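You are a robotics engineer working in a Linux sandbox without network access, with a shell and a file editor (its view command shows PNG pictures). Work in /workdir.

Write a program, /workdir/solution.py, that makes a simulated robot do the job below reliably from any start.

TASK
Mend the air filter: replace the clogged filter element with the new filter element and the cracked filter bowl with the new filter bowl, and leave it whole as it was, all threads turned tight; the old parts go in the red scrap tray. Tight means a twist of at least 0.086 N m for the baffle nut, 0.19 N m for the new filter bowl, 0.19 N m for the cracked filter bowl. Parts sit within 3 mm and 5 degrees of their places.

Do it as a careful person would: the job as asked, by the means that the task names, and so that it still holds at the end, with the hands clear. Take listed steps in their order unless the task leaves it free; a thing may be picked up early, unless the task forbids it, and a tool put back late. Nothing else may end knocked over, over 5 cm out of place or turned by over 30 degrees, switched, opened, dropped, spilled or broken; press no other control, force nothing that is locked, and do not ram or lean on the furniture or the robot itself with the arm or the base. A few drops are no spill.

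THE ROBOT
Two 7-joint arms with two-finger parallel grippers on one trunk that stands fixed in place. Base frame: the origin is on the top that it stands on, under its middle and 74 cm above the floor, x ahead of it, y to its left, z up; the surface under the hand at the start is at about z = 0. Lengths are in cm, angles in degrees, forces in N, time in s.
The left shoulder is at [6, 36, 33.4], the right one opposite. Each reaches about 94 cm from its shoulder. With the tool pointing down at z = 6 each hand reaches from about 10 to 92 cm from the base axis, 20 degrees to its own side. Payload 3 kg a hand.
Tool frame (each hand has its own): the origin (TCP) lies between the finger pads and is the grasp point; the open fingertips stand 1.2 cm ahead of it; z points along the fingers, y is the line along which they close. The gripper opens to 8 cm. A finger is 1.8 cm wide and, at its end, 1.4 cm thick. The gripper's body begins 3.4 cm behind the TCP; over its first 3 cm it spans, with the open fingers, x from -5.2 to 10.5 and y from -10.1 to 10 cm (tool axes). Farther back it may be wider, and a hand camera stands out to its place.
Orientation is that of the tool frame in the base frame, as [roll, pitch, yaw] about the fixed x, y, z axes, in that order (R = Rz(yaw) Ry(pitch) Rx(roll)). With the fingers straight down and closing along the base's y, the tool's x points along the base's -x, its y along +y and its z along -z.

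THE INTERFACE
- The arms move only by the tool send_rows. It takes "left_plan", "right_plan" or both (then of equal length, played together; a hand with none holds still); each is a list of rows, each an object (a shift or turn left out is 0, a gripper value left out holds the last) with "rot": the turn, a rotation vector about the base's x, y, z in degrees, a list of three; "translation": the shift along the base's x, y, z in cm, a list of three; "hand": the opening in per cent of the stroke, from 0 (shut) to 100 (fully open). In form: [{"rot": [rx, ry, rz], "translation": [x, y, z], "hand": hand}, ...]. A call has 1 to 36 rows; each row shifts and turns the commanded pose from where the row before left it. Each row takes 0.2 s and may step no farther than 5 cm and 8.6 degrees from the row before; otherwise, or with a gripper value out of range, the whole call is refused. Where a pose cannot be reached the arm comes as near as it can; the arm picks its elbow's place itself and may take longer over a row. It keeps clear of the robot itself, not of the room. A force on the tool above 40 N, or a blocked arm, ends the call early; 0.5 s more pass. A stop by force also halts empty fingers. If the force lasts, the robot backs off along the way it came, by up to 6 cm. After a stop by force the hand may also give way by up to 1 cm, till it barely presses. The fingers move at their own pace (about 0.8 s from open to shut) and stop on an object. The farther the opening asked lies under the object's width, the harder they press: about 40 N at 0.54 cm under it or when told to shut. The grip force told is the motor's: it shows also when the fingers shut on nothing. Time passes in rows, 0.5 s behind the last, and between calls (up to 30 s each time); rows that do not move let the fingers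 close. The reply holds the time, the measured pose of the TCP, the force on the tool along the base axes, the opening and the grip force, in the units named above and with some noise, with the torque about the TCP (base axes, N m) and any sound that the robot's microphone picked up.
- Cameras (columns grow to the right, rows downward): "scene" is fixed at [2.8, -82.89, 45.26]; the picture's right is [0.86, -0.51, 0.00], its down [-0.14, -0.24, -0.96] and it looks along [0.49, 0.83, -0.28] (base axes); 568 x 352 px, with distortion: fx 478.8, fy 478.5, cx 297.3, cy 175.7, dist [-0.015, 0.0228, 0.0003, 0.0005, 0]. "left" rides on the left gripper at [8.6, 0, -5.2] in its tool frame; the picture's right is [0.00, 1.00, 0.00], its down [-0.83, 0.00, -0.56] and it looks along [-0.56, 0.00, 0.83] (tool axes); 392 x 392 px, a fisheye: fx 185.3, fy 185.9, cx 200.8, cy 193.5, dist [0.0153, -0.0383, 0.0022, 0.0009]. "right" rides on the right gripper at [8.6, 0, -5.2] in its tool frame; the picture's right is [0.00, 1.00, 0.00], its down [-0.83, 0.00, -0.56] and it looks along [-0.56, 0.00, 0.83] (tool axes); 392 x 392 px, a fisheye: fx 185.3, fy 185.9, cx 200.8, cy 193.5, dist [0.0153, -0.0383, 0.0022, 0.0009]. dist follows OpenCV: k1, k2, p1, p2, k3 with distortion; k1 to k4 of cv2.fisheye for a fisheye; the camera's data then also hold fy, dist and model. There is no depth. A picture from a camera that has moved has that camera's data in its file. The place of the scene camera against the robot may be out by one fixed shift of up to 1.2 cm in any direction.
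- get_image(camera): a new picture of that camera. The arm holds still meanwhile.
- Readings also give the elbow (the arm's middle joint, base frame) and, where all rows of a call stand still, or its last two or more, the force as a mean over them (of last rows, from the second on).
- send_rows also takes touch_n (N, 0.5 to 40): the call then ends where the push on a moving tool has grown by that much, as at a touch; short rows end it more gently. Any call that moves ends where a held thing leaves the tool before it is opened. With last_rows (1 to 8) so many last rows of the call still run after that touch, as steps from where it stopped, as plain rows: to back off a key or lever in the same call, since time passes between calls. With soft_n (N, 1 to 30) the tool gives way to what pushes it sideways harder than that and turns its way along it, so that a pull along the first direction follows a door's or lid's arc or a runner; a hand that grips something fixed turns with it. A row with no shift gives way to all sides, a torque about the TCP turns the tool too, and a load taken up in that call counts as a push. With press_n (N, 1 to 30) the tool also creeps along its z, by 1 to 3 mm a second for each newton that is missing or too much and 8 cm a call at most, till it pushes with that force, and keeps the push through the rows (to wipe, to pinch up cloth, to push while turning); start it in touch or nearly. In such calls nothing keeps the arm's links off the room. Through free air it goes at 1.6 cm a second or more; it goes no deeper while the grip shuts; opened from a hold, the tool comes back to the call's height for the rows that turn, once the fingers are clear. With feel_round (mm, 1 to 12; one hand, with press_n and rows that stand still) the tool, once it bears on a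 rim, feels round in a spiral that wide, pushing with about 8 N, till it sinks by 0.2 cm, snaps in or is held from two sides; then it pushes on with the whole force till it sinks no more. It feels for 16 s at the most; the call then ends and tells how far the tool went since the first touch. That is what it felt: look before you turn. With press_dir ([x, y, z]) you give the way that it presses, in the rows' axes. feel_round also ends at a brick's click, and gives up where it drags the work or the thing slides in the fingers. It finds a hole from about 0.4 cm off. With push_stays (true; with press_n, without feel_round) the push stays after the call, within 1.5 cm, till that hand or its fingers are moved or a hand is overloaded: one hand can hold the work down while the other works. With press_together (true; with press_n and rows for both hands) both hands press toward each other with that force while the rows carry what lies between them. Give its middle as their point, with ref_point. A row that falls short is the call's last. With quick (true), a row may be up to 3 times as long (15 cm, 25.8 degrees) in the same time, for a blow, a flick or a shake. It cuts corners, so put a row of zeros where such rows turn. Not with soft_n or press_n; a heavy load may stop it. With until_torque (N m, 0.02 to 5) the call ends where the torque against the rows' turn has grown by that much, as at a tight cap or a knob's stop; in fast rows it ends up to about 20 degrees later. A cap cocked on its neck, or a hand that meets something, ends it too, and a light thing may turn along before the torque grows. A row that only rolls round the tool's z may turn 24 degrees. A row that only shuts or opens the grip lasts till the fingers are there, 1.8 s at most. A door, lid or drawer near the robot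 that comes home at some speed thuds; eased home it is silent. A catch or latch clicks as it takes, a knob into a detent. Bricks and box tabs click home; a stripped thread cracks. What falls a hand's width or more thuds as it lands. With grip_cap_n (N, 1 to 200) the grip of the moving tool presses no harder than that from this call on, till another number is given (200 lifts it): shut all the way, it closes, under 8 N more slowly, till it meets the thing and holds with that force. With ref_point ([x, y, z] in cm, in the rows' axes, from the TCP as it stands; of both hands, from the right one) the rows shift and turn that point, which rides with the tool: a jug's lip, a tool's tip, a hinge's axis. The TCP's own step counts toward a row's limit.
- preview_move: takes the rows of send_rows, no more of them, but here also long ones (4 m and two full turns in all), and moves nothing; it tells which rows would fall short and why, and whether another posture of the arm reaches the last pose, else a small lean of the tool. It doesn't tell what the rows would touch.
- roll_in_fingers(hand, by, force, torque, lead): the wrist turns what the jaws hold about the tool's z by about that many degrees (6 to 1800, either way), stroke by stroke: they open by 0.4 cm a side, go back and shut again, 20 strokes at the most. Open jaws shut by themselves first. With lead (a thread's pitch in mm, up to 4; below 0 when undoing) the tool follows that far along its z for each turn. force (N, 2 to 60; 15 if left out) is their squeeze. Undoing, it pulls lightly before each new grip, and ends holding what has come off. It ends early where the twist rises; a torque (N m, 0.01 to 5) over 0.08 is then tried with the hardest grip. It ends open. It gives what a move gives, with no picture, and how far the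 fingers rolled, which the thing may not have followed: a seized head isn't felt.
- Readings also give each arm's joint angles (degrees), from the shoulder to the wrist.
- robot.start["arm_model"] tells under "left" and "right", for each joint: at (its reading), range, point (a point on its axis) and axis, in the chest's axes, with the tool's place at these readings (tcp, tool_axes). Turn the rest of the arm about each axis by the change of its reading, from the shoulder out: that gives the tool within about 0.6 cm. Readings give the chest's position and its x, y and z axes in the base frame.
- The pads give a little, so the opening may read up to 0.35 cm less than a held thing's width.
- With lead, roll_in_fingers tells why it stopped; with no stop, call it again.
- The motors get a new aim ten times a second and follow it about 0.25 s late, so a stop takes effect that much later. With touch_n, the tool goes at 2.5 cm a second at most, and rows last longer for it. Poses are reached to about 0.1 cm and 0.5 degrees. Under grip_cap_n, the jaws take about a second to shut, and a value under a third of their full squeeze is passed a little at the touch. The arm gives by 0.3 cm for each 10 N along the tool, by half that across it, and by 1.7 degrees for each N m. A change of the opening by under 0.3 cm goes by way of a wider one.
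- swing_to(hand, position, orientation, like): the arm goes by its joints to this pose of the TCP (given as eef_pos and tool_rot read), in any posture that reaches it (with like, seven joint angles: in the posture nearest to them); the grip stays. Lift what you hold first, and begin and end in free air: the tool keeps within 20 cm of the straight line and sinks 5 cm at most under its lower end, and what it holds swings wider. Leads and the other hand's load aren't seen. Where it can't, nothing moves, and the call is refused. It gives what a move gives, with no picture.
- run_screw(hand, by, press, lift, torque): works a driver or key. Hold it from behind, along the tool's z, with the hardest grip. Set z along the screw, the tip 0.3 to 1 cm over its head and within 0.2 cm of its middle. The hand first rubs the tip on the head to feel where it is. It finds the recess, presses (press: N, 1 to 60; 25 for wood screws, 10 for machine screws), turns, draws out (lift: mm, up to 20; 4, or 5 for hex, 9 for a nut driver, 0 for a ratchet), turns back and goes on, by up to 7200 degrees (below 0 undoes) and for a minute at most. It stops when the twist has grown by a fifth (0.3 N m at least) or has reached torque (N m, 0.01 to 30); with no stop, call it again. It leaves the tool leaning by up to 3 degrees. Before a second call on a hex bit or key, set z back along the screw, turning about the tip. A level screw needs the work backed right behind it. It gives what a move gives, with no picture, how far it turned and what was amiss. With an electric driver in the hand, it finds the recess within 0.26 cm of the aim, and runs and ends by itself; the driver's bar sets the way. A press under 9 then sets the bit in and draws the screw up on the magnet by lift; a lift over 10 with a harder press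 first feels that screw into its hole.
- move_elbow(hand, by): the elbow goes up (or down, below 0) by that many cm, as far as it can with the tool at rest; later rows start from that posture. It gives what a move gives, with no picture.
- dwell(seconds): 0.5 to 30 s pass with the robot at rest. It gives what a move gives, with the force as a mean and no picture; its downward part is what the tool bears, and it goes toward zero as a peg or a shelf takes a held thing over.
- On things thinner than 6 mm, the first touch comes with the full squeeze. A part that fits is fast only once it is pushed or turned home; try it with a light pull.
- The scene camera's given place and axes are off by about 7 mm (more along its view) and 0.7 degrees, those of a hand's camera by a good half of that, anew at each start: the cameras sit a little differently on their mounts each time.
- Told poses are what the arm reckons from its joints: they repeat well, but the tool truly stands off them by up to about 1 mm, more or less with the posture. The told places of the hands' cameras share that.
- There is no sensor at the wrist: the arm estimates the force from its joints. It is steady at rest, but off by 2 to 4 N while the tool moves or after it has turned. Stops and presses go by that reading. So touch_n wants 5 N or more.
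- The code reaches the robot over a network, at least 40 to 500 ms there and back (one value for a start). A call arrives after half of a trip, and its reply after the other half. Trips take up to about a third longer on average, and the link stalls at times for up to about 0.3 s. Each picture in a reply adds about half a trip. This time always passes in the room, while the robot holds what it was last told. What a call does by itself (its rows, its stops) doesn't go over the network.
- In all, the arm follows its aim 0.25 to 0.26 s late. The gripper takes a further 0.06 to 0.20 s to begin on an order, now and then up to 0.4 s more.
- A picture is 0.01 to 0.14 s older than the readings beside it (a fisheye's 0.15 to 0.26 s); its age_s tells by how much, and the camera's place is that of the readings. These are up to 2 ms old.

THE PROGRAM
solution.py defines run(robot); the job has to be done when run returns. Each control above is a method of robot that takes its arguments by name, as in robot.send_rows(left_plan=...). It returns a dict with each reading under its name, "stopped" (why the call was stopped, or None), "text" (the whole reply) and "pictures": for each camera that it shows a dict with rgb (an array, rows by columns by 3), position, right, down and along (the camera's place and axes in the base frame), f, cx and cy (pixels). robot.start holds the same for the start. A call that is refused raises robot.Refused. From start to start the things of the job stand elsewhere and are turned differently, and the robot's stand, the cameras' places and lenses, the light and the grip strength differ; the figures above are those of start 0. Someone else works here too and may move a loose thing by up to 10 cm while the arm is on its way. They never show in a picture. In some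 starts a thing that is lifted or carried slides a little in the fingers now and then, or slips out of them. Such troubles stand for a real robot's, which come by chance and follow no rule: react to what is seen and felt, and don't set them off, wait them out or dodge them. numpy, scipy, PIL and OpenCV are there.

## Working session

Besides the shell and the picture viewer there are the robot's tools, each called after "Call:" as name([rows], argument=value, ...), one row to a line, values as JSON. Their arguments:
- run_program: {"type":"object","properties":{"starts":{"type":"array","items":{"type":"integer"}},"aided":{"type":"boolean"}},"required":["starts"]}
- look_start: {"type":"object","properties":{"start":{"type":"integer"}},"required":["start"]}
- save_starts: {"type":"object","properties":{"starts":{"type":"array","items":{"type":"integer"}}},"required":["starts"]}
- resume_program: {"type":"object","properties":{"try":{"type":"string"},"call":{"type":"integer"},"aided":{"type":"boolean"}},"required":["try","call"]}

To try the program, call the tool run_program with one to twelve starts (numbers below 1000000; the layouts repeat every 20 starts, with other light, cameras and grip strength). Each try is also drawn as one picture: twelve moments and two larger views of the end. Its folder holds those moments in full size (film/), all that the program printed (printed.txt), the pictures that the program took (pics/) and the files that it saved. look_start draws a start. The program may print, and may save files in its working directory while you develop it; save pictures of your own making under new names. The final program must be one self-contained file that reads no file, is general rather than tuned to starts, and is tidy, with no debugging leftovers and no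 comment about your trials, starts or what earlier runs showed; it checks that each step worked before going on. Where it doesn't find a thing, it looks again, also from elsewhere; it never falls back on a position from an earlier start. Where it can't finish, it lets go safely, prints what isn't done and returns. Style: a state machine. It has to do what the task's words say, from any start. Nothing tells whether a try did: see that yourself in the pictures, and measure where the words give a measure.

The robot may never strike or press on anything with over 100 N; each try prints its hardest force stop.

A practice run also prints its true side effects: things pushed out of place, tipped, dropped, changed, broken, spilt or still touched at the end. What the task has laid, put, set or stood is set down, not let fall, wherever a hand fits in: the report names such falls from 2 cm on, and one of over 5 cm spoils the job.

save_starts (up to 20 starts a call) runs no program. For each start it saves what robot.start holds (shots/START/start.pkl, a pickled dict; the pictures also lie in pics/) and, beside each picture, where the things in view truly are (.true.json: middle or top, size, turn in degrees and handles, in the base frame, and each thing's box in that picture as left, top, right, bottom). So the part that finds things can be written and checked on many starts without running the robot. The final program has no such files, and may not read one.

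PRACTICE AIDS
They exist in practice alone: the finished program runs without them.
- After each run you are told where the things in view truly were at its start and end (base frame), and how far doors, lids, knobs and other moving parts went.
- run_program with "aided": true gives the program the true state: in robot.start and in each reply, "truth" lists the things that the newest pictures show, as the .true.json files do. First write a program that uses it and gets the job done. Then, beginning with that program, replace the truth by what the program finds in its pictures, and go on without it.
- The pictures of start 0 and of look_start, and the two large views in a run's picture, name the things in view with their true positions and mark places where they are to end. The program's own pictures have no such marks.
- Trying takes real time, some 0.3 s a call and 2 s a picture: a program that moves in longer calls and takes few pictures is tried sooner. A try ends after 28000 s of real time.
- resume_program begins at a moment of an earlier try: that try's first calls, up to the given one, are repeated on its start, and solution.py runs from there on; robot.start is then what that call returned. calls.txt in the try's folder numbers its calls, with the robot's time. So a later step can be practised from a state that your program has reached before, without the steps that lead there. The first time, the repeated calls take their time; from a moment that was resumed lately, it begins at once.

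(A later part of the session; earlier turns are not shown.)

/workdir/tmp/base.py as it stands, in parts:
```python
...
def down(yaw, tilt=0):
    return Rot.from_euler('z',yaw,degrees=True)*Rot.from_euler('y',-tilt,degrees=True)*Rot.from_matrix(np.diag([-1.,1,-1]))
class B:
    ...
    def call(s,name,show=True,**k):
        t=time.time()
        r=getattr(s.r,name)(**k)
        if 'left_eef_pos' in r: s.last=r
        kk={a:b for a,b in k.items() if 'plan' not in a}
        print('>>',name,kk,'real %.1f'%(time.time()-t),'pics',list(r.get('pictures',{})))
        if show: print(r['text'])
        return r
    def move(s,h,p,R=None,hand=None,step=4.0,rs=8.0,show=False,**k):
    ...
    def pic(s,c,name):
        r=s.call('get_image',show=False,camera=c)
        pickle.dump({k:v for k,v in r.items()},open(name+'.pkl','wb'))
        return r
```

Call:
run_program(starts=[0], aided=true)

```text
start 0: the program ran to its end; ended at 34 s after 32 calls; force stops 0; side effects: none; picture: runs/003_start0/film.png
truly, at the start (base frame, cm): new filter element middle [50.5, 12.1, 1.6], turned 72.0 degrees; new filter bowl middle [23.9, -2.9, 4.3], turned 43.0 degrees; cracked filter bowl middle [32.0, 16.0, 13.3], turned -90.0 degrees; red scrap tray top [32.0, -15.0, 0.4], turned -90.0 degrees; leaflet middle [65.7, 12.3, 13.3], turned -88.0 degrees
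truly, at the end (base frame, cm): new filter element middle [50.5, 12.1, 1.6], turned 72.0 degrees; new filter bowl middle [23.9, -2.9, 4.3], turned 43.0 degrees; cracked filter bowl middle [32.0, 16.0, 13.3], turned -90.0 degrees; red scrap tray top [32.0, -15.0, 0.4], turned -90.0 degrees; leaflet middle [65.7, 12.3, 13.3], turned -88.0 degrees; red scrap tray middle [32.0, -15.0, 1.3], turned -90.0 degrees
 12.96] [-179.8, 24.8, -179.9] want [51 22 13] F [0.8, -1.7, 1.0] w 8.0 [2.1, 9.5, 5.8, 145.5, -85.8, 4.0, 92.6] t 9.2
>> get_image {'camera': 'left'} real 1.0 pics ['left']
>> send_rows {} real 2.4 pics []
   at [49.98, 15.94, 30.03] [179.6, 0.2, 179.7] want [50 16 30] F [0.7, -1.6, -3.3] w 8.0 [6.1, -9.3, 18.1, 133.7, 3.0, 55.2, 22.0] t 11.3
>> send_rows {} real 2.3 pics []
   at [31.94, 16.04, 29.87] [-179.9, 0.3, -179.7] want [32 16 30] F [2.5, -1.9, 0.7] w 8.0 [15.6, -41.4, 21.7, 159.3, 16.2, 60.7, 24.5] t 12.9
>> get_image {'camera': 'left'} real 1.1 pics ['left']
>> send_rows {} real 0.9 pics []
   at [32.01, 16.03, 21.05] [179.9, -0.3, 179.8] want [32 16 21] F [0.2, -0.4, -0.8] w 8.0 [15.6, -30.1, 25.3, 166.0, 18.3, 43.4, 24.1] t 14.2
>> get_image {'camera': 'left'} real 1.0 pics ['left']
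>> send_rows {} real 2.7 pics []
   at [32.02, 15.99, 21.06] [180.0, -0.2, 90.1] want [32 16 21] F [-0.8, 1.4, -2.1] w 8.0 [31.7, -28.0, 6.9, 166.5, 4.7, 41.6, -55.7] t 17.2
>> get_image {'camera': 'left'} real 1.9 pics ['left']
>> send_rows {} real 2.1 pics []
   at [32.05, 15.96, 21.07] [179.9, 0.2, -179.8] want [32 16 21] F [-0.2, 0.0, 1.4] w 8.0 [16.2, -30.0, 24.9, 166.1, 17.7, 42.9, 25.1] t 20.3
>> send_rows {} real 3.4 pics []
   at [32.03, 16.0, 20.92] [-179.7, 0.2, -90.2] want [32 16 21] F [0.7, -1.7, 1.6] w 8.0 [-0.3, -35.5, 43.8, 165.2, 32.9, 46.9, 103.8] t 23.3
>> get_image {'camera': 'left'} real 1.3 pics ['left']
>> send_rows {} real 3.2 pics []
   at [32.0, 15.96, 30.13] [-179.9, -0.1, 179.8] want [32 16 30] F [0.9, -0.2, -1.3] w 8.0 [17.9, -40.5, 19.2, 158.7, 14.3, 61.0, 25.4] t 26.3
>> send_rows {} real 2.4 pics []
   at [23.95, -2.93, 29.9] [179.9, -0.1, 120.2] want [23.9 -2.9 30. ] F [2.2, 1.6, -0.2] w 8.0 [36.0, -20.7, 28.3, 143.1, 11.5, 55.9, -3.7] t 28.7
>> send_rows {} real 1.8 pics []
   at [23.94, -2.88, 12.03] [179.9, -0.2, 120.3] want [23.9 -2.9 12. ] F [0.2, -0.3, 1.2] w 8.0 [32.2, 5.2, 31.9, 151.0, -6.8, 24.9, 10.4] t 30.3
>> get_image {'camera': 'left'} real 1.1 pics ['left']
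>> send_rows {} real 1.5 pics []
   at [23.87, -2.85, 35.0] [179.8, 0.4, 179.7] want [23.9 -2.9 35. ] F [-0.1, -0.8, -2.3] w 8.0 [29.1, -26.1, 33.1, 138.2, 14.9, 64.8, 52.7] t 32.6
>> send_rows {} real 1.1 pics []
   at [38.07, 5.05, 34.95] [-179.7, -0.1, 179.9] want [38  5 35] F [-0.9, -0.9, 0.8] w 8.0 [20.5, -19.9, 21.7, 135.7, 8.4, 63.0, 37.1] t 34.1
>> get_image {'camera': 'left'} real 1.3 pics ['left']
>> get_image {'camera': 'scene'} real 0.8 pics ['scene']
```

```bash
cd /workdir; ls runs/003_start0 runs/003_start0/pics; head -c 4000 runs/003_start0/printed.txt; cat runs/003_start0/calls.txt | head
```

```text
runs/003_start0:
a1.pkl
a2.pkl
a3.pkl
a4.pkl
a5.pkl
a6.pkl
a7.pkl
b1.pkl
b2.pkl
b3.pkl
b4.pkl
c1.pkl
calls.txt
d1.pkl
d2.pkl
film
film.png
pics
printed.txt
solution.py

runs/003_start0/pics:
000_left.json
000_left.png
000_right.json
000_right.png
000_scene.json
000_scene.png
002_left.json
002_left.png
004_left.json
004_left.png
006_left.json
006_left.png
009_left.json
009_left.png
011_left.json
011_left.png
013_left.json
013_left.png
015_left.json
015_left.png
019_left.json
019_left.png
021_left.json
021_left.png
024_left.json
024_left.png
028_left.json
028_left.png
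033_left.json
033_left.png
037_left.json
037_left.png
038_scene.json
038_scene.png
/workdir/runs/003_start0 3.13.15 (main, Aug  5 2026, 12:25:43) [GCC 15.3.0] ['Refused', 'start']
>> send_rows {} real 1.4 pics []
time: 1.1
left_eef_pos: [53.94, 17.99, 32.99]
left_tool_rot: [180.0, 19.9, -179.8]
left_force: [1.6, 0.1, -0.1]
left_wrist_torque: [0.15, 0.31, -0.12]
left_width: 8.0
left_finger_force: 0.2
left_joint angles: [8.3, -14.0, 13.4, 140.1, -7.2, 35.2, 27.2]
left_elbow: [5.91, 34.09, 66.0]
right_eef_pos: [57.81, -31.73, 38.37]
right_tool_rot: [180.0, 0.0, -179.9]
right_force: [0.6, -0.8, 0.6]
right_wrist_torque: [0.07, -0.05, -0.1]
right_width: 8.0
right_finger_force: 0.1
right_joint angles: [1.5, -6.8, 3.1, 118.7, 0.4, 68.0, 4.3]
right_elbow: [10.4, -35.42, 65.8]
left joints allow a turn about the tool's z of: [250.0, -140.0]
chest position: [0.0, 0.02, 33.4]
chest axes: [[1.0, 0.0, 0.0], [0.0, 1.0, 0.0], [0.0, 0.0, 1.0]]
   at [53.94, 17.99, 32.99] [180.0, 19.9, -179.8] want [54 18 33] F [1.6, 0.1, -0.1] w 8.0 [8.3, -14.0, 13.4, 140.1, -7.2, 35.2, 27.2] t 1.1
['stopped', 'text', 'time', 'left_eef_pos', 'left_tool_rot', 'left_force', 'left_wrist_torque', 'left_width', 'left_finger_force', 'left_joint angles', 'left_elbow', 'right_eef_pos', 'right_tool_rot', 'right_force', 'right_wrist_torque', 'right_width', 'right_finger_force', 'right_joint angles', 'right_elbow', "left joints allow a turn about the tool's z of", 'chest position', 'chest axes', 'truth', 'pictures']
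>> get_image {'camera': 'left'} real 1.1 pics ['left']
taken dict_keys(['stopped', 'text', 'taken', 'truth', 'pictures']) [{'name': 'new filter element', 'centre': [50.5, 12.1, 1.6], 'size': [2.6, 2.6, 3.2], 'yaw': 72.0, 'tilt': 0, 'foot_top_z': [0.0, 3.2]}, {'name': 'new filter bowl', 'centre': [23.9, -2.9, 4.3], 'size': [4.4, 4.4, 8.6], 'yaw': 43.0, 'tilt': 0, 'foot_top_z': [0.0, 8.6]}, {'name': 'cracked filter bowl', 'centre': [32.0, 16.0, 13.3], 'size': [4.4, 4.4, 8.6], 'yaw': -90.0, 'tilt': 0, 'foot_top_z': [9.0, 17.6]}, {'name': 'red scrap tray', 'top': [32.0, -15.0, 0.4], 'size': [14.2, 12.2], 'yaw': -90.0}, {'name': 'leaflet', 'centre': [65.7, 12.3, 13.3], 'size': [42.0, 19.3, 26.5], 'yaw': -88.0, 'tilt': 0, 'foot_top_z': [0.0, 26.5]}]
>> send_rows {} real 1.3 pics []
   at [53.03, 21.99, 22.0] [-179.9, 25.2, 179.9] want [53 22 22] F [0.5, -2.4, 0.4] w 8.0 [-1.8, -5.3, 15.9, 152.2, -27.8, 9.5, 40.7] t 2.5
>> get_image {'camera': 'left'} real 0.9 pics ['left']
>> send_rows {} real 1.6 pics []
   at [53.05, 11.01, 22.06] [179.8, 25.1, 179.9] want [53 11 22] F [-0.4, 0.4, -0.6] w 8.0 [2.1, 1.4, 24.5, 141.7, -39.9, 18.3, 62.5] t 4.1
>> get_image {'camera': 'left'} real 0.9 pics ['left']
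>> send_rows {} real 1.4 pics []
   at [53.01, 1.0, 21.96] [179.7, 25.0, 180.0] want [53  1 22] F [-0.3, -0.4, -0.6] w 8.0 [9.9, 10.7, 27.6, 129.2, -45.6, 28.1, 74.7] t 5.4
>> get_image {'camera': 'left'} real 1.3 pics ['left']
>> send_rows {} real 1.2 pics []
   at [50.92, 2.95, 13.02] [-179.7, 25.0, 179.8] want [51  3 13] F [0.7, -1.3, 0.0] w 8.0 [14.7, 18.8, 19.4, 131.9, -67.3, 20.4, 94.0] t 6.7
>> get_image {'camera': 'left'} real 0.9 pics ['left']
>> send_rows {} real 1.5 pics []
   at [51.07, 12.07, 13.02] [-179.8, 24.8, -179.9] want [51 12 13] F [1.8, -1.2, -1.1] w 8.0 [8.8, 13.0, 13.7, 140.4, -73.9, 12.2, 92.6] t 7.9
>> get_image {'camera': 'left'} real 0.9 pics ['left']
>> send_rows {} real 1.3 pics []
   at [51.0, 22.05, 12.96] [-179.8, 24.8, -179.9] want [51 22 13] F [0.8, -1.7, 1.0] w 8.0 [2.1, 9.5, 5.8, 145.5, -85.8, 4.0, 92.6] t 9.2
>> get_image {'camera': 'left'} real 1.0 pics ['left']
>> send_rows {} real 2.4 pics []
   at [49.98, 15.94, 30.03] [179.6, 0.2, 179.7] want [50 16 30] F [0.7, -1.6, -3.3] w 8.0 [6.1, -9.3, 18.1, 133.7, 3.0, 55.2, 22.0] t 11.3
>> send_rows {} real 2.3 pics []
   at [31.94, 16.04, 29.87] [-179.9, 0.3, -179.7] want [32 16 30] F [2.5, -1.9, 0.7] w 8.0 [15.6, -41.4, 21.7, 159.3, 16.2, 60.7, 24.5] t 12.9
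>> get_image {'camera': 'left'} real 1.1 pics ['left']
>> send_rows {} real 0.9 pics []
   at [32.01, 16.03, 21.05]1 1.1 s send_rows
2 1.2 s get_image
3 2.5 s send_rows
4 2.6 s get_image
5 4.1 s send_rows
6 4.2 s get_image
7 5.4 s send_rows
8 5.5 s get_image
9 6.7 s send_rows
10 6.7 s get_image
```

```bash
cd /workdir; cat > tmp/mont.py <<'E'
import sys,pickle,cv2,numpy as np
# usage: mont.py out scale cols files...
out=sys.argv[1]; sc=float(sys.argv[2]); cols=int(sys.argv[3])
ims=[]
for f in sys.argv[4:]:
    if f.endswith('.pkl'):
        d=pickle.load(open(f,'rb')); d=d.get('pictures',{'x':d}); im=list(d.values())[0]['rgb'][:,:,::-1].copy()
    else: im=cv2.imread(f)
    im=cv2.resize(im,None,fx=sc,fy=sc,interpolation=cv2.INTER_CUBIC)
    cv2.putText(im,f.split('/')[-1][:-4],(3,14),0,0.5,(0,255,255),1)
    ims.append(im)
H=max(i.shape[0] for i in ims); W=max(i.shape[1] for i in ims)
rows=(len(ims)+cols-1)//cols
M=np.zeros((rows*H,cols*W,3),np.uint8)
for k,i in enumerate(ims): M[k//cols*H:k//cols*H+i.shape[0],k%cols*W:k%cols*W+i.shape[1]]=i
cv2.imwrite(out,M)
E
R=runs/003_start0; python3 tmp/mont.py tmp/a.png 2 2 $R/a{2,3,4,6}.pkl; python3 -c "
import cv2;cv2.imwrite('tmp/a.png',cv2.imread('tmp/a.png')[::-1,::-1])"; python3 tmp/mont.py tmp/b.png 2 2 $R/{b2,b3,c1,d1}.pkl
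```

```text
(no output)
```

View /workdir/tmp/a.png

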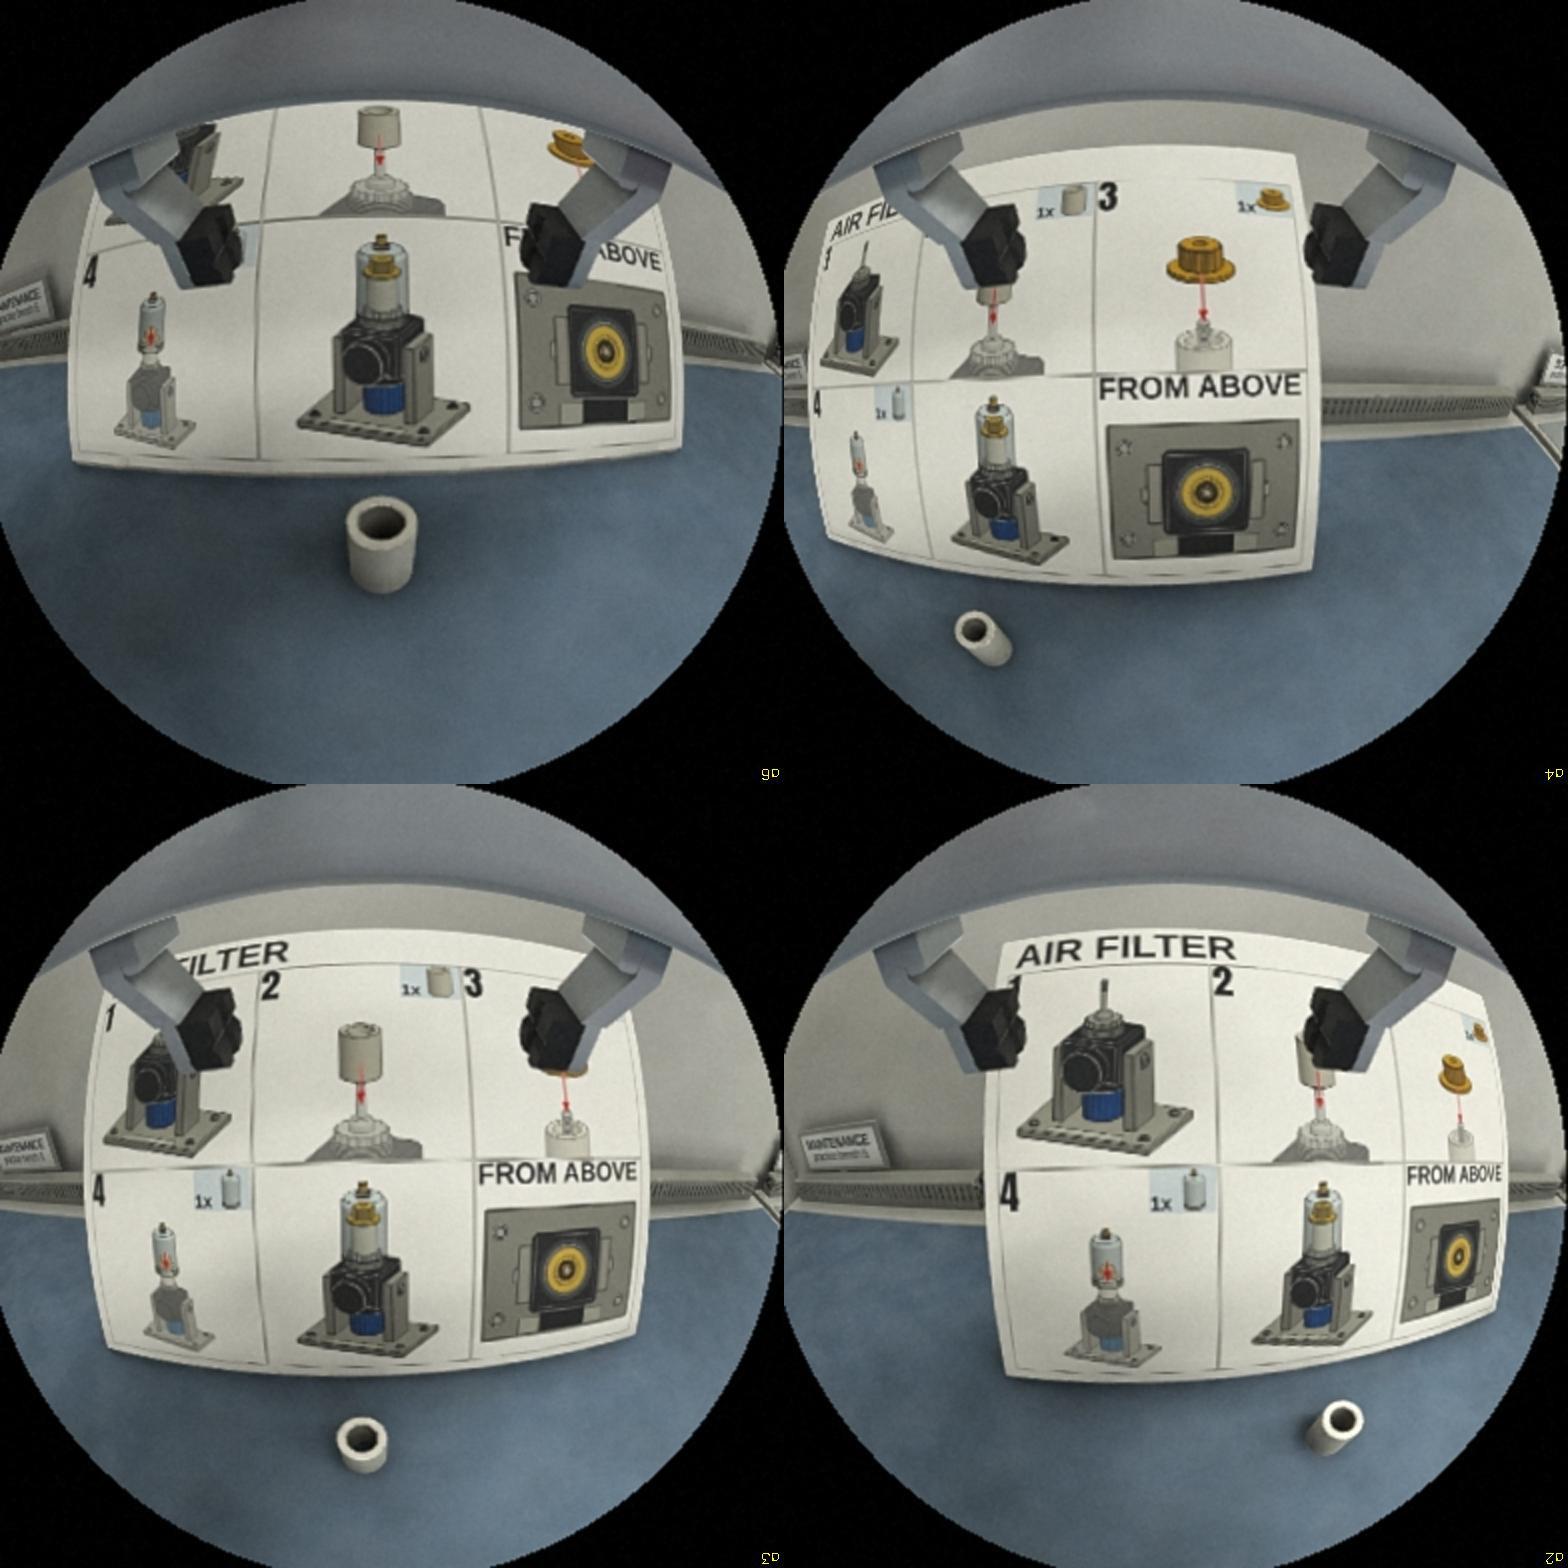

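View /workdir/tmp/b.png

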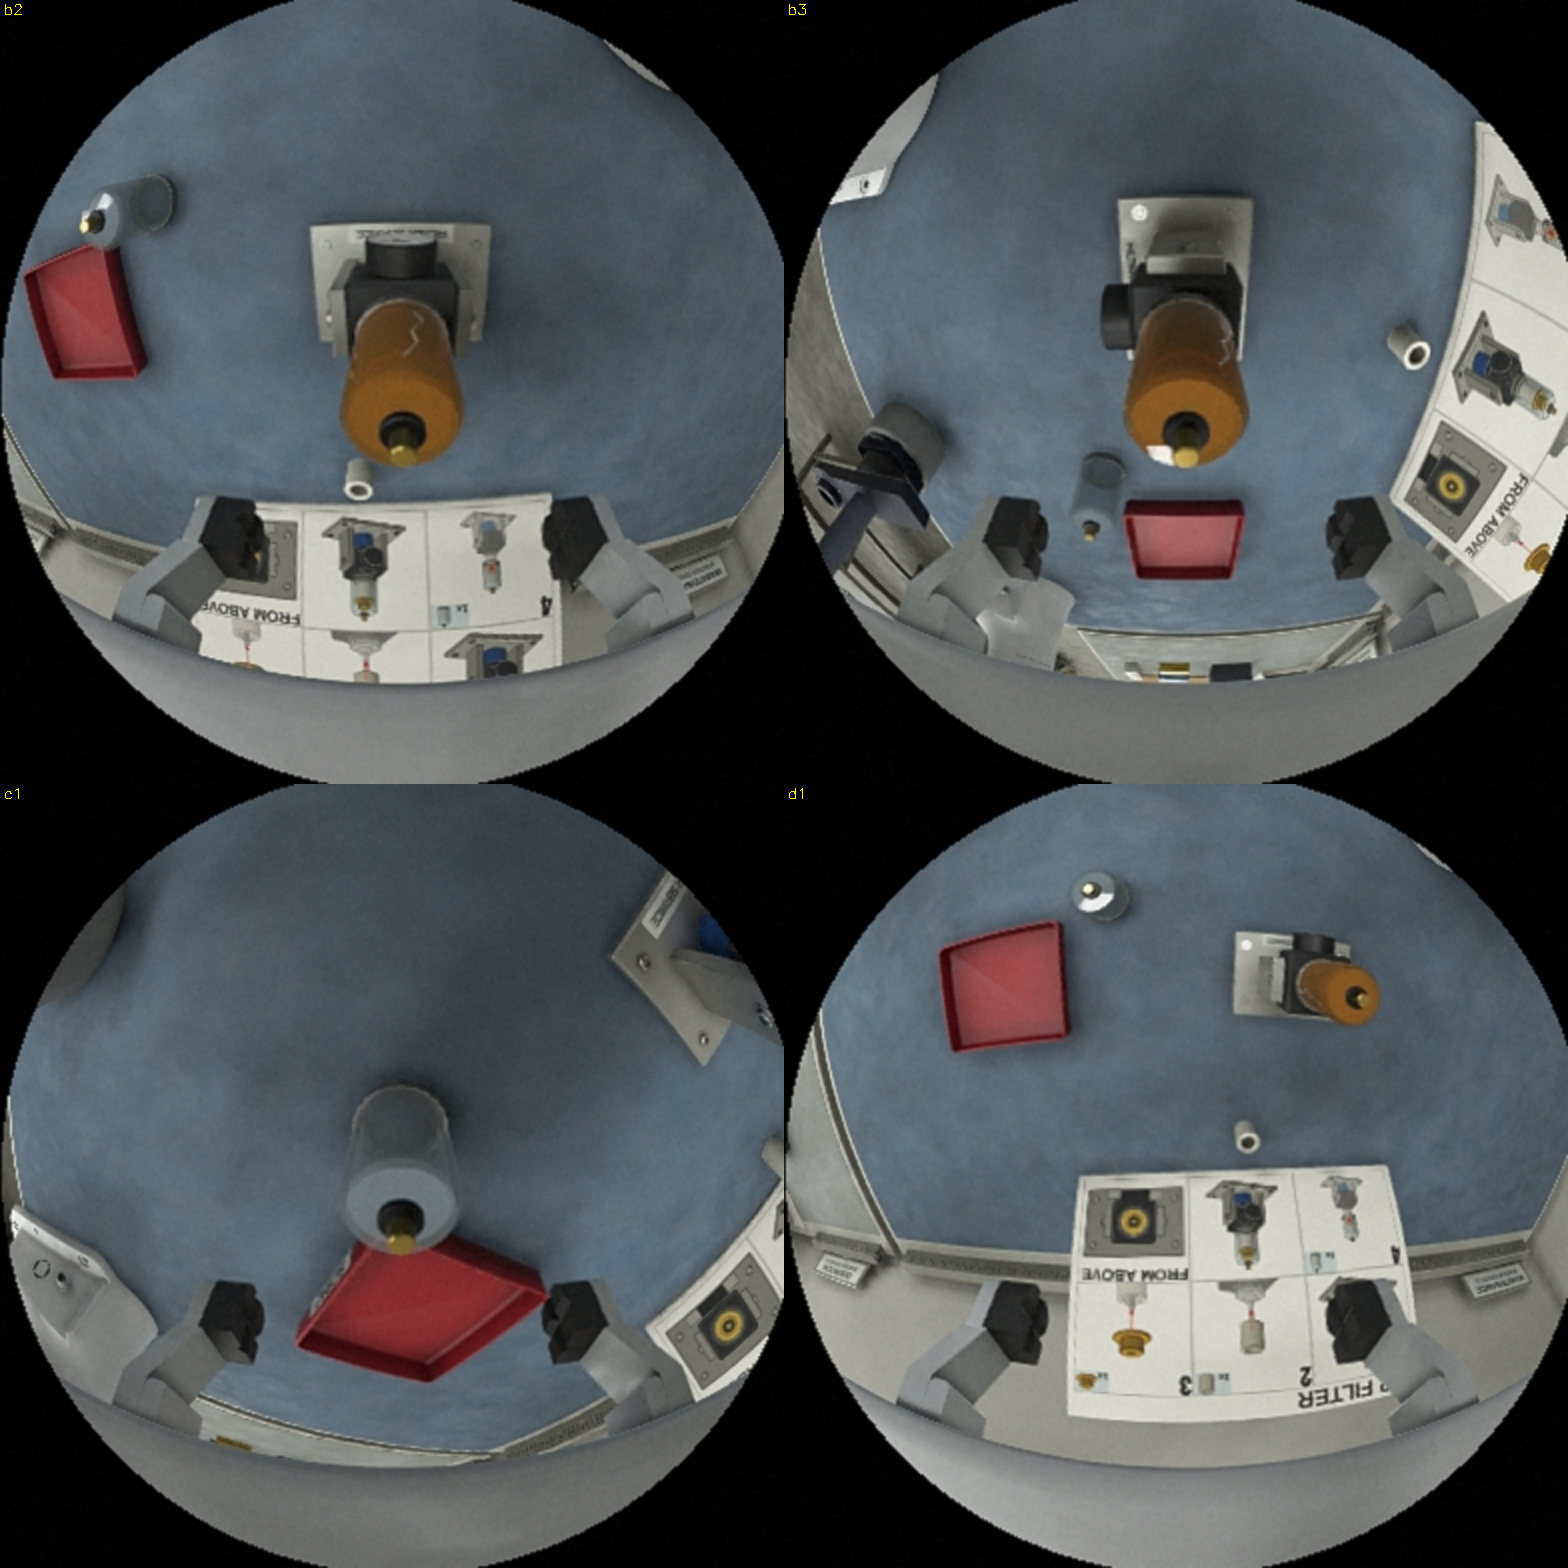

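```bash
cd /workdir; cat tmp/base.py > solution.py; cat >> solution.py <<'E'
def brief(r,h='left'):
    print('   ',r['time'],r[h+'_eef_pos'],r[h+'_tool_rot'],'F',r[h+'_force'],'T',r[h+'_wrist_torque'],'w',r[h+'_width'],r[h+'_finger_force'],r['stopped'],{k:v for k,v in r.items() if not k.startswith(('left_','right_','chest','pic','text','truth','time','stopped'))})
def run(robot):
    b=B(robot)
    b.move('left',[32,16,30],down(0,0))
    b.move('left',[32,16,21],down(0,0)); b.move('left',[32,16,21],down(0,0))
    b.move('left',[32,16,14.7],down(0,0),step=2); b.move('left',[32,16,14.7],down(0,0))
    b.pic('left','a1')
    r=b.call('send_rows',left_plan=[{'hand':0}],grip_cap_n=20); brief(r)
    b.pic('left','a2')
    for i in range(6):
        r=b.call('roll_in_fingers',hand='left',by=-180,force=30,lead=-1.5); brief(r)
        r=b.pic('left','u%d'%i); print([t for t in r['truth'] if 'crack' in t['name']])
        if b.last['left_finger_force']>5: break
E
```

```text
(no output)
```

Call:
run_program(starts=[0], aided=true)

```text
start 0: the program ran to its end; ended at 145 s after 20 calls; force stops 0; side effects: fr cracked is still touched; picture: runs/004_start0/film.png
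truly, at the start (base frame, cm): new filter element middle [50.5, 12.1, 1.6], turned 72.0 degrees; new filter bowl middle [23.9, -2.9, 4.3], turned 43.0 degrees; cracked filter bowl middle [32.0, 16.0, 13.3], turned -90.0 degrees; red scrap tray top [32.0, -15.0, 0.4], turned -90.0 degrees; leaflet middle [65.7, 12.3, 13.3], turned -88.0 degrees
truly, at the end (base frame, cm): new filter element middle [50.5, 12.1, 1.6], turned 72.0 degrees; new filter bowl middle [23.9, -2.9, 4.3], turned 43.0 degrees; cracked filter bowl middle [31.9, 15.9, 14.4], turned -87.0 degrees; red scrap tray top [32.0, -15.0, 0.4], turned -90.0 degrees; leaflet middle [65.7, 12.3, 13.3], turned -88.0 degrees; red scrap tray middle [32.0, -15.0, 1.3], turned -90.0 degrees
w': -89.0, 'tilt': 0, 'foot_top_z': [9.4, 18.0]}]
>> roll_in_fingers {'hand': 'left', 'by': -180, 'force': 30, 'lead': -1.5} real 20.7 pics []
time: 125.4
left_eef_pos: [31.99, 15.99, 15.26]
left_tool_rot: [178.0, 1.0, -179.5]
left_force: [0.6, 0.3, -0.8]
left_mean force: [0.27, -0.22, -0.71]
left_wrist_torque: [0.03, 0.06, -0.22]
left_width: 6.72
left_finger_force: 0.1
left_joint angles: [16.7, -18.0, 25.5, 168.4, 11.4, 29.0, 31.5]
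left_elbow: [2.42, 33.4, 65.81]
right_eef_pos: [57.82, -31.73, 38.38]
right_tool_rot: [180.0, 0.0, -179.9]
right_force: [2.9, 0.1, 0.3]
right_mean force: [2.9, 0.32, 0.58]
right_wrist_torque: [-0.17, 0.28, -0.12]
right_width: 8.0
right_finger_force: 0.1
right_joint angles: [1.5, -6.8, 3.1, 118.7, 0.4, 68.0, 4.3]
right_elbow: [10.4, -35.42, 65.8]
chest position: [0.0, 0.02, 33.4]
chest axes: [[1.0, 0.0, 0.0], [0.0, 1.0, 0.0], [0.0, 0.0, 1.0]]
fingers rolled: -180.0
strokes: 3
    125.4 [31.99, 15.99, 15.26] [178.0, 1.0, -179.5] F [0.6, 0.3, -0.8] T [0.03, 0.06, -0.22] w 6.72 0.1 None {'fingers rolled': -180.0, 'strokes': 3}
>> get_image {'camera': 'left'} real 1.3 pics ['left']
[{'name': 'cracked filter bowl', 'centre': [32.0, 16.0, 13.8], 'size': [4.4, 4.4, 8.6], 'yaw': 92.0, 'tilt': 0, 'foot_top_z': [9.5, 18.1]}]
>> roll_in_fingers {'hand': 'left', 'by': -180, 'force': 30, 'lead': -1.5} real 26.2 pics []
time: 144.6
left_eef_pos: [31.95, 15.87, 15.87]
left_tool_rot: [177.6, 1.0, -179.5]
left_force: [-0.3, -0.8, -1.8]
left_wrist_torque: [0.28, 0.18, 0.01]
left_width: 4.42
left_finger_force: 27.4
left_joint angles: [15.5, -19.5, 27.2, 168.0, 12.4, 31.0, 31.1]
left_elbow: [1.5, 33.3, 65.59]
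right_eef_pos: [57.82, -31.73, 38.38]
right_tool_rot: [180.0, 0.0, -179.9]
right_force: [2.4, -1.6, -0.2]
right_wrist_torque: [0.07, 0.1, -0.01]
right_width: 8.0
right_finger_force: 0.1
right_joint angles: [1.5, -6.8, 3.1, 118.7, 0.4, 68.0, 4.3]
right_elbow: [10.4, -35.42, 65.8]
chest position: [0.0, 0.02, 33.4]
chest axes: [[1.0, 0.0, 0.0], [0.0, 1.0, 0.0], [0.0, 0.0, 1.0]]
fingers rolled: -180.0
strokes: 3
stopped: it has come off its thread and is still held
    144.6 [31.95, 15.87, 15.87] [177.6, 1.0, -179.5] F [-0.3, -0.8, -1.8] T [0.28, 0.18, 0.01] w 4.42 27.4 it has come off its thread and is still held {'fingers rolled': -180.0, 'strokes': 3}
>> get_image {'camera': 'left'} real 1.4 pics ['left']
[{'name': 'cracked filter bowl', 'centre': [31.9, 15.9, 14.4], 'size': [4.4, 4.4, 8.6], 'yaw': -87.0, 'tilt': 3, 'foot_top_z': [9.9, 18.8]}]
```

```bash
cd /workdir; R=runs/004_start0; grep -E '^(>>|   |\[)' $R/printed.txt; cat $R/calls.txt;  python3 tmp/mont.py tmp/b.png 2 2 $R/{a1,a2,u3,u5}.pkl
```

```text
>> send_rows {} real 2.0 pics []
   at [31.91, 16.01, 30.01] [179.9, 0.3, -179.9] want [32 16 30] F [3.0, 1.5, -0.9] w 8.0 [19.6, -40.5, 17.9, 159.1, 13.0, 60.4, 27.0] t 1.9
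>> send_rows {} real 1.3 pics []
   at [32.03, 15.99, 20.98] [180.0, -0.1, -179.9] want [32 16 21] F [-0.4, 0.9, 1.7] w 8.0 [19.6, -29.2, 20.9, 166.3, 15.0, 42.4, 26.8] t 3.1
>> send_rows {} real 0.9 pics []
   at [32.03, 15.98, 21.01] [180.0, 0.0, -179.9] want [32 16 21] F [-0.4, 0.2, 1.2] w 8.0 [19.6, -29.4, 20.9, 166.3, 15.0, 42.3, 26.8] t 3.9
>> send_rows {} real 1.5 pics []
   at [32.0, 15.97, 14.65] [180.0, -0.1, 179.6] want [32.  16.  14.7] F [0.0, -2.4, 0.9] w 8.0 [18.0, -16.5, 23.4, 168.6, 14.2, 27.3, 27.4] t 5.2
>> send_rows {} real 1.2 pics []
   at [32.01, 15.98, 14.8] [180.0, 0.0, -179.9] want [32.  16.  14.7] F [1.1, -2.6, 0.5] w 8.0 [18.0, -16.8, 23.5, 168.7, 14.4, 27.6, 27.8] t 6.0
>> get_image {'camera': 'left'} real 0.9 pics ['left']
>> send_rows {'grip_cap_n': 20} real 2.0 pics []
    8.4 [32.02, 16.01, 14.78] [180.0, 0.0, -179.9] F [2.4, -2.0, 0.8] T [0.29, 0.35, -0.07] w 4.42 19.9 None {"left joints allow a turn about the tool's z of": [290.0, -120.0]}
>> get_image {'camera': 'left'} real 1.0 pics ['left']
>> roll_in_fingers {'hand': 'left', 'by': -180, 'force': 30, 'lead': -1.5} real 38.6 pics []
    39.5 [32.01, 16.01, 14.86] [-179.8, 0.1, 179.4] F [1.5, 0.5, 0.8] T [0.22, 0.27, 0.09] w 6.72 0.0 None {'fingers rolled': -180.0, 'strokes': 4}
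>> get_image {'camera': 'left'} real 1.3 pics ['left']
[{'name': 'cracked filter bowl', 'centre': [32.0, 16.0, 13.4], 'size': [4.4, 4.4, 8.6], 'yaw': 90.0, 'tilt': 0, 'foot_top_z': [9.1, 17.7]}]
>> roll_in_fingers {'hand': 'left', 'by': -180, 'force': 30, 'lead': -1.5} real 22.8 pics []
    60.7 [32.05, 16.02, 14.92] [-179.7, 0.4, 179.7] F [0.8, -0.3, 0.9] T [0.2, 0.16, -0.12] w 6.72 0.0 None {'fingers rolled': -180.0, 'strokes': 3}
>> get_image {'camera': 'left'} real 1.4 pics ['left']
[{'name': 'cracked filter bowl', 'centre': [32.0, 16.0, 13.5], 'size': [4.4, 4.4, 8.6], 'yaw': -89.0, 'tilt': 0, 'foot_top_z': [9.2, 17.8]}]
>> roll_in_fingers {'hand': 'left', 'by': -180, 'force': 30, 'lead': -1.5} real 25.9 pics []
    82.4 [32.0, 16.01, 15.02] [179.7, 0.7, 179.9] F [2.3, -1.2, -0.2] T [0.29, 0.21, -0.19] w 6.72 0.0 None {'fingers rolled': -180.0, 'strokes': 3}
>> get_image {'camera': 'left'} real 1.3 pics ['left']
[{'name': 'cracked filter bowl', 'centre': [32.0, 16.0, 13.6], 'size': [4.4, 4.4, 8.6], 'yaw': 91.0, 'tilt': 0, 'foot_top_z': [9.3, 17.9]}]
>> roll_in_fingers {'hand': 'left', 'by': -180, 'force': 30, 'lead': -1.5} real 27.7 pics []
    104.1 [32.04, 16.01, 15.13] [179.1, 0.8, -179.7] F [1.3, 1.4, 1.5] T [-0.07, 0.18, 0.04] w 6.72 0.0 None {'fingers rolled': -180.0, 'strokes': 3}
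>> get_image {'camera': 'left'} real 1.3 pics ['left']
[{'name': 'cracked filter bowl', 'centre': [32.0, 16.0, 13.7], 'size': [4.4, 4.4, 8.6], 'yaw': -89.0, 'tilt': 0, 'foot_top_z': [9.4, 18.0]}]
>> roll_in_fingers {'hand': 'left', 'by': -180, 'force': 30, 'lead': -1.5} real 20.7 pics []
    125.4 [31.99, 15.99, 15.26] [178.0, 1.0, -179.5] F [0.6, 0.3, -0.8] T [0.03, 0.06, -0.22] w 6.72 0.1 None {'fingers rolled': -180.0, 'strokes': 3}
>> get_image {'camera': 'left'} real 1.3 pics ['left']
[{'name': 'cracked filter bowl', 'centre': [32.0, 16.0, 13.8], 'size': [4.4, 4.4, 8.6], 'yaw': 92.0, 'tilt': 0, 'foot_top_z': [9.5, 18.1]}]
>> roll_in_fingers {'hand': 'left', 'by': -180, 'force': 30, 'lead': -1.5} real 26.2 pics []
    144.6 [31.95, 15.87, 15.87] [177.6, 1.0, -179.5] F [-0.3, -0.8, -1.8] T [0.28, 0.18, 0.01] w 4.42 27.4 it has come off its thread and is still held {'fingers rolled': -180.0, 'strokes': 3}
>> get_image {'camera': 'left'} real 1.4 pics ['left']
[{'name': 'cracked filter bowl', 'centre': [31.9, 15.9, 14.4], 'size': [4.4, 4.4, 8.6], 'yaw': -87.0, 'tilt': 3, 'foot_top_z': [9.9, 18.8]}]
1 1.9 s send_rows
2 3.1 s send_rows
3 3.9 s send_rows
4 5.2 s send_rows
5 6.0 s send_rows
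6 6.0 s get_image
7 8.4 s send_rows
8 8.5 s get_image
9 39.5 s roll_in_fingers
10 39.6 s get_image
11 60.7 s roll_in_fingers
12 60.8 s get_image
13 82.4 s roll_in_fingers
14 82.5 s get_image
15 104.1 s roll_in_fingers
16 104.2 s get_image
17 125.4 s roll_in_fingers
18 125.5 s get_image
19 144.6 s roll_in_fingers
20 144.6 s get_image
```

View /workdir/tmp/b.png

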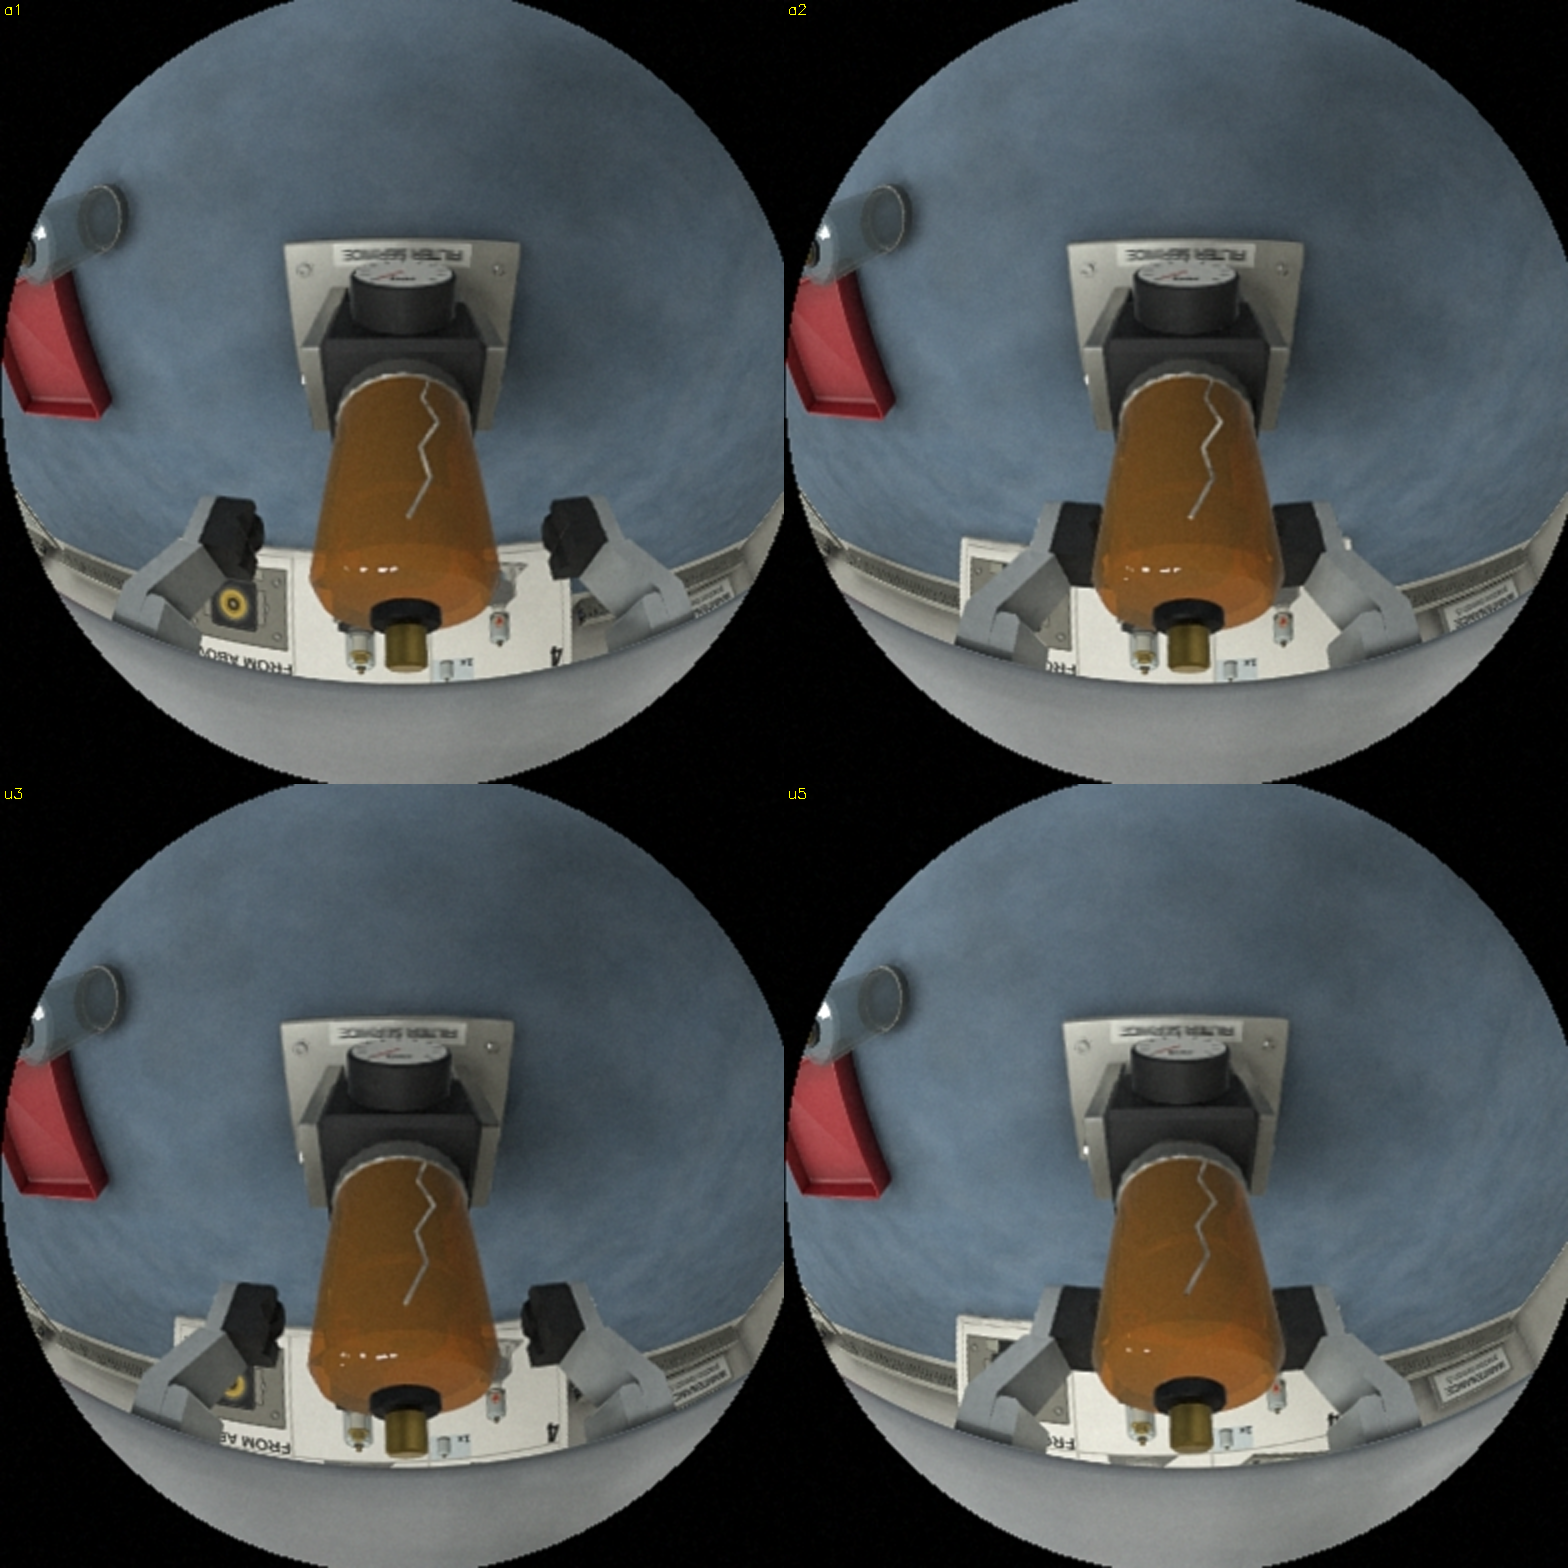

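View /workdir/runs/004_start0/film.png

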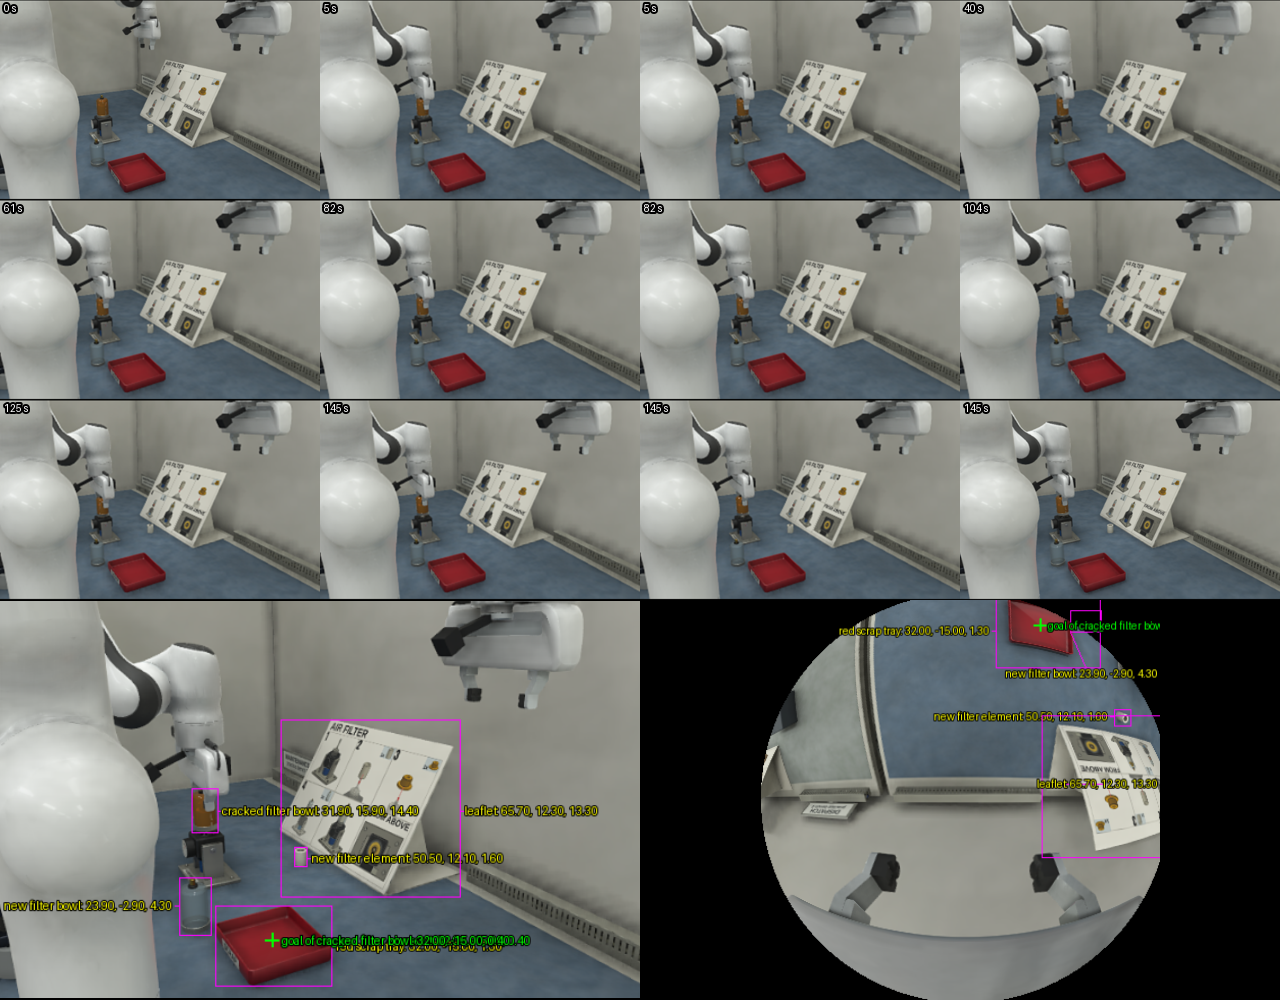

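```bash
cd /workdir; cat >> tmp/base.py <<'E'
def brief(r,h='left'):
    print('   ',r['time'],r[h+'_eef_pos'],r[h+'_tool_rot'],'F',r[h+'_force'],'T',r[h+'_wrist_torque'],'w',r[h+'_width'],r[h+'_finger_force'],r['stopped'],{k:v for k,v in r.items() if not k.startswith(('left_','right_','chest','pic','text','truth','time','stopped','left j'))})
def tr(r,*n):
    for t in r.get('truth',[]):
        if any(x in t['name'] for x in n): print('    TRUTH',t)
E
cat tmp/base.py > solution.py; cat >> solution.py <<'E'
def run(robot):
    b=B(robot)
    print(list(robot.start))
    r=b.call('dwell',seconds=0.5,show=False); brief(r)
    b.move('left',[32,16,16.5],down(0,0),step=0.5)
    b.move('left',[32,16,24],down(0,0),step=2); r=b.pic('left','a1'); tr(r,'')
    b.move('left',[34,-18,24],down(0,0))
    b.move('left',[34,-18,8],down(0,0))
    r=b.move('left',[34,-18,5],down(0,0),step=0.3,touch_n=5); brief(r); r=b.pic('left','a2'); tr(r,'crack')
    r=b.call('send_rows',left_plan=[{'hand':100}],show=False); brief(r)
    b.move('left',[34,-18,24],down(0,0)); r=b.pic('left','a3'); tr(r,'crack')
    b.move('left',[32,16,24],down(0,0))
    b.move('left',[32,16,18],down(0,0)); r=b.pic('left','b1'); tr(r,'')
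    b.move('left',[32,16,14.5],down(0,0)); r=b.pic('left','b2')
    b.move('left',[32,16,20],down(0,0))
    b.move('left',[37,16,18],down(0,0)); r=b.pic('left','b3')
    b.move('left',[40.6,16,18],down(0,0)); r=b.pic('left','b4')
    b.move('left',[32,16,20],down(0,0))
    b.move('left',[32,16,18],down(-90,0));
    b.move('left',[32,21,10],down(-90,0)) if 0 else None
    r=b.pic('left','b5'); r=b.pic('scene','b6')
    b.move('left',[32,16,20],down(0,0))
E
```

```text
(no output)
```

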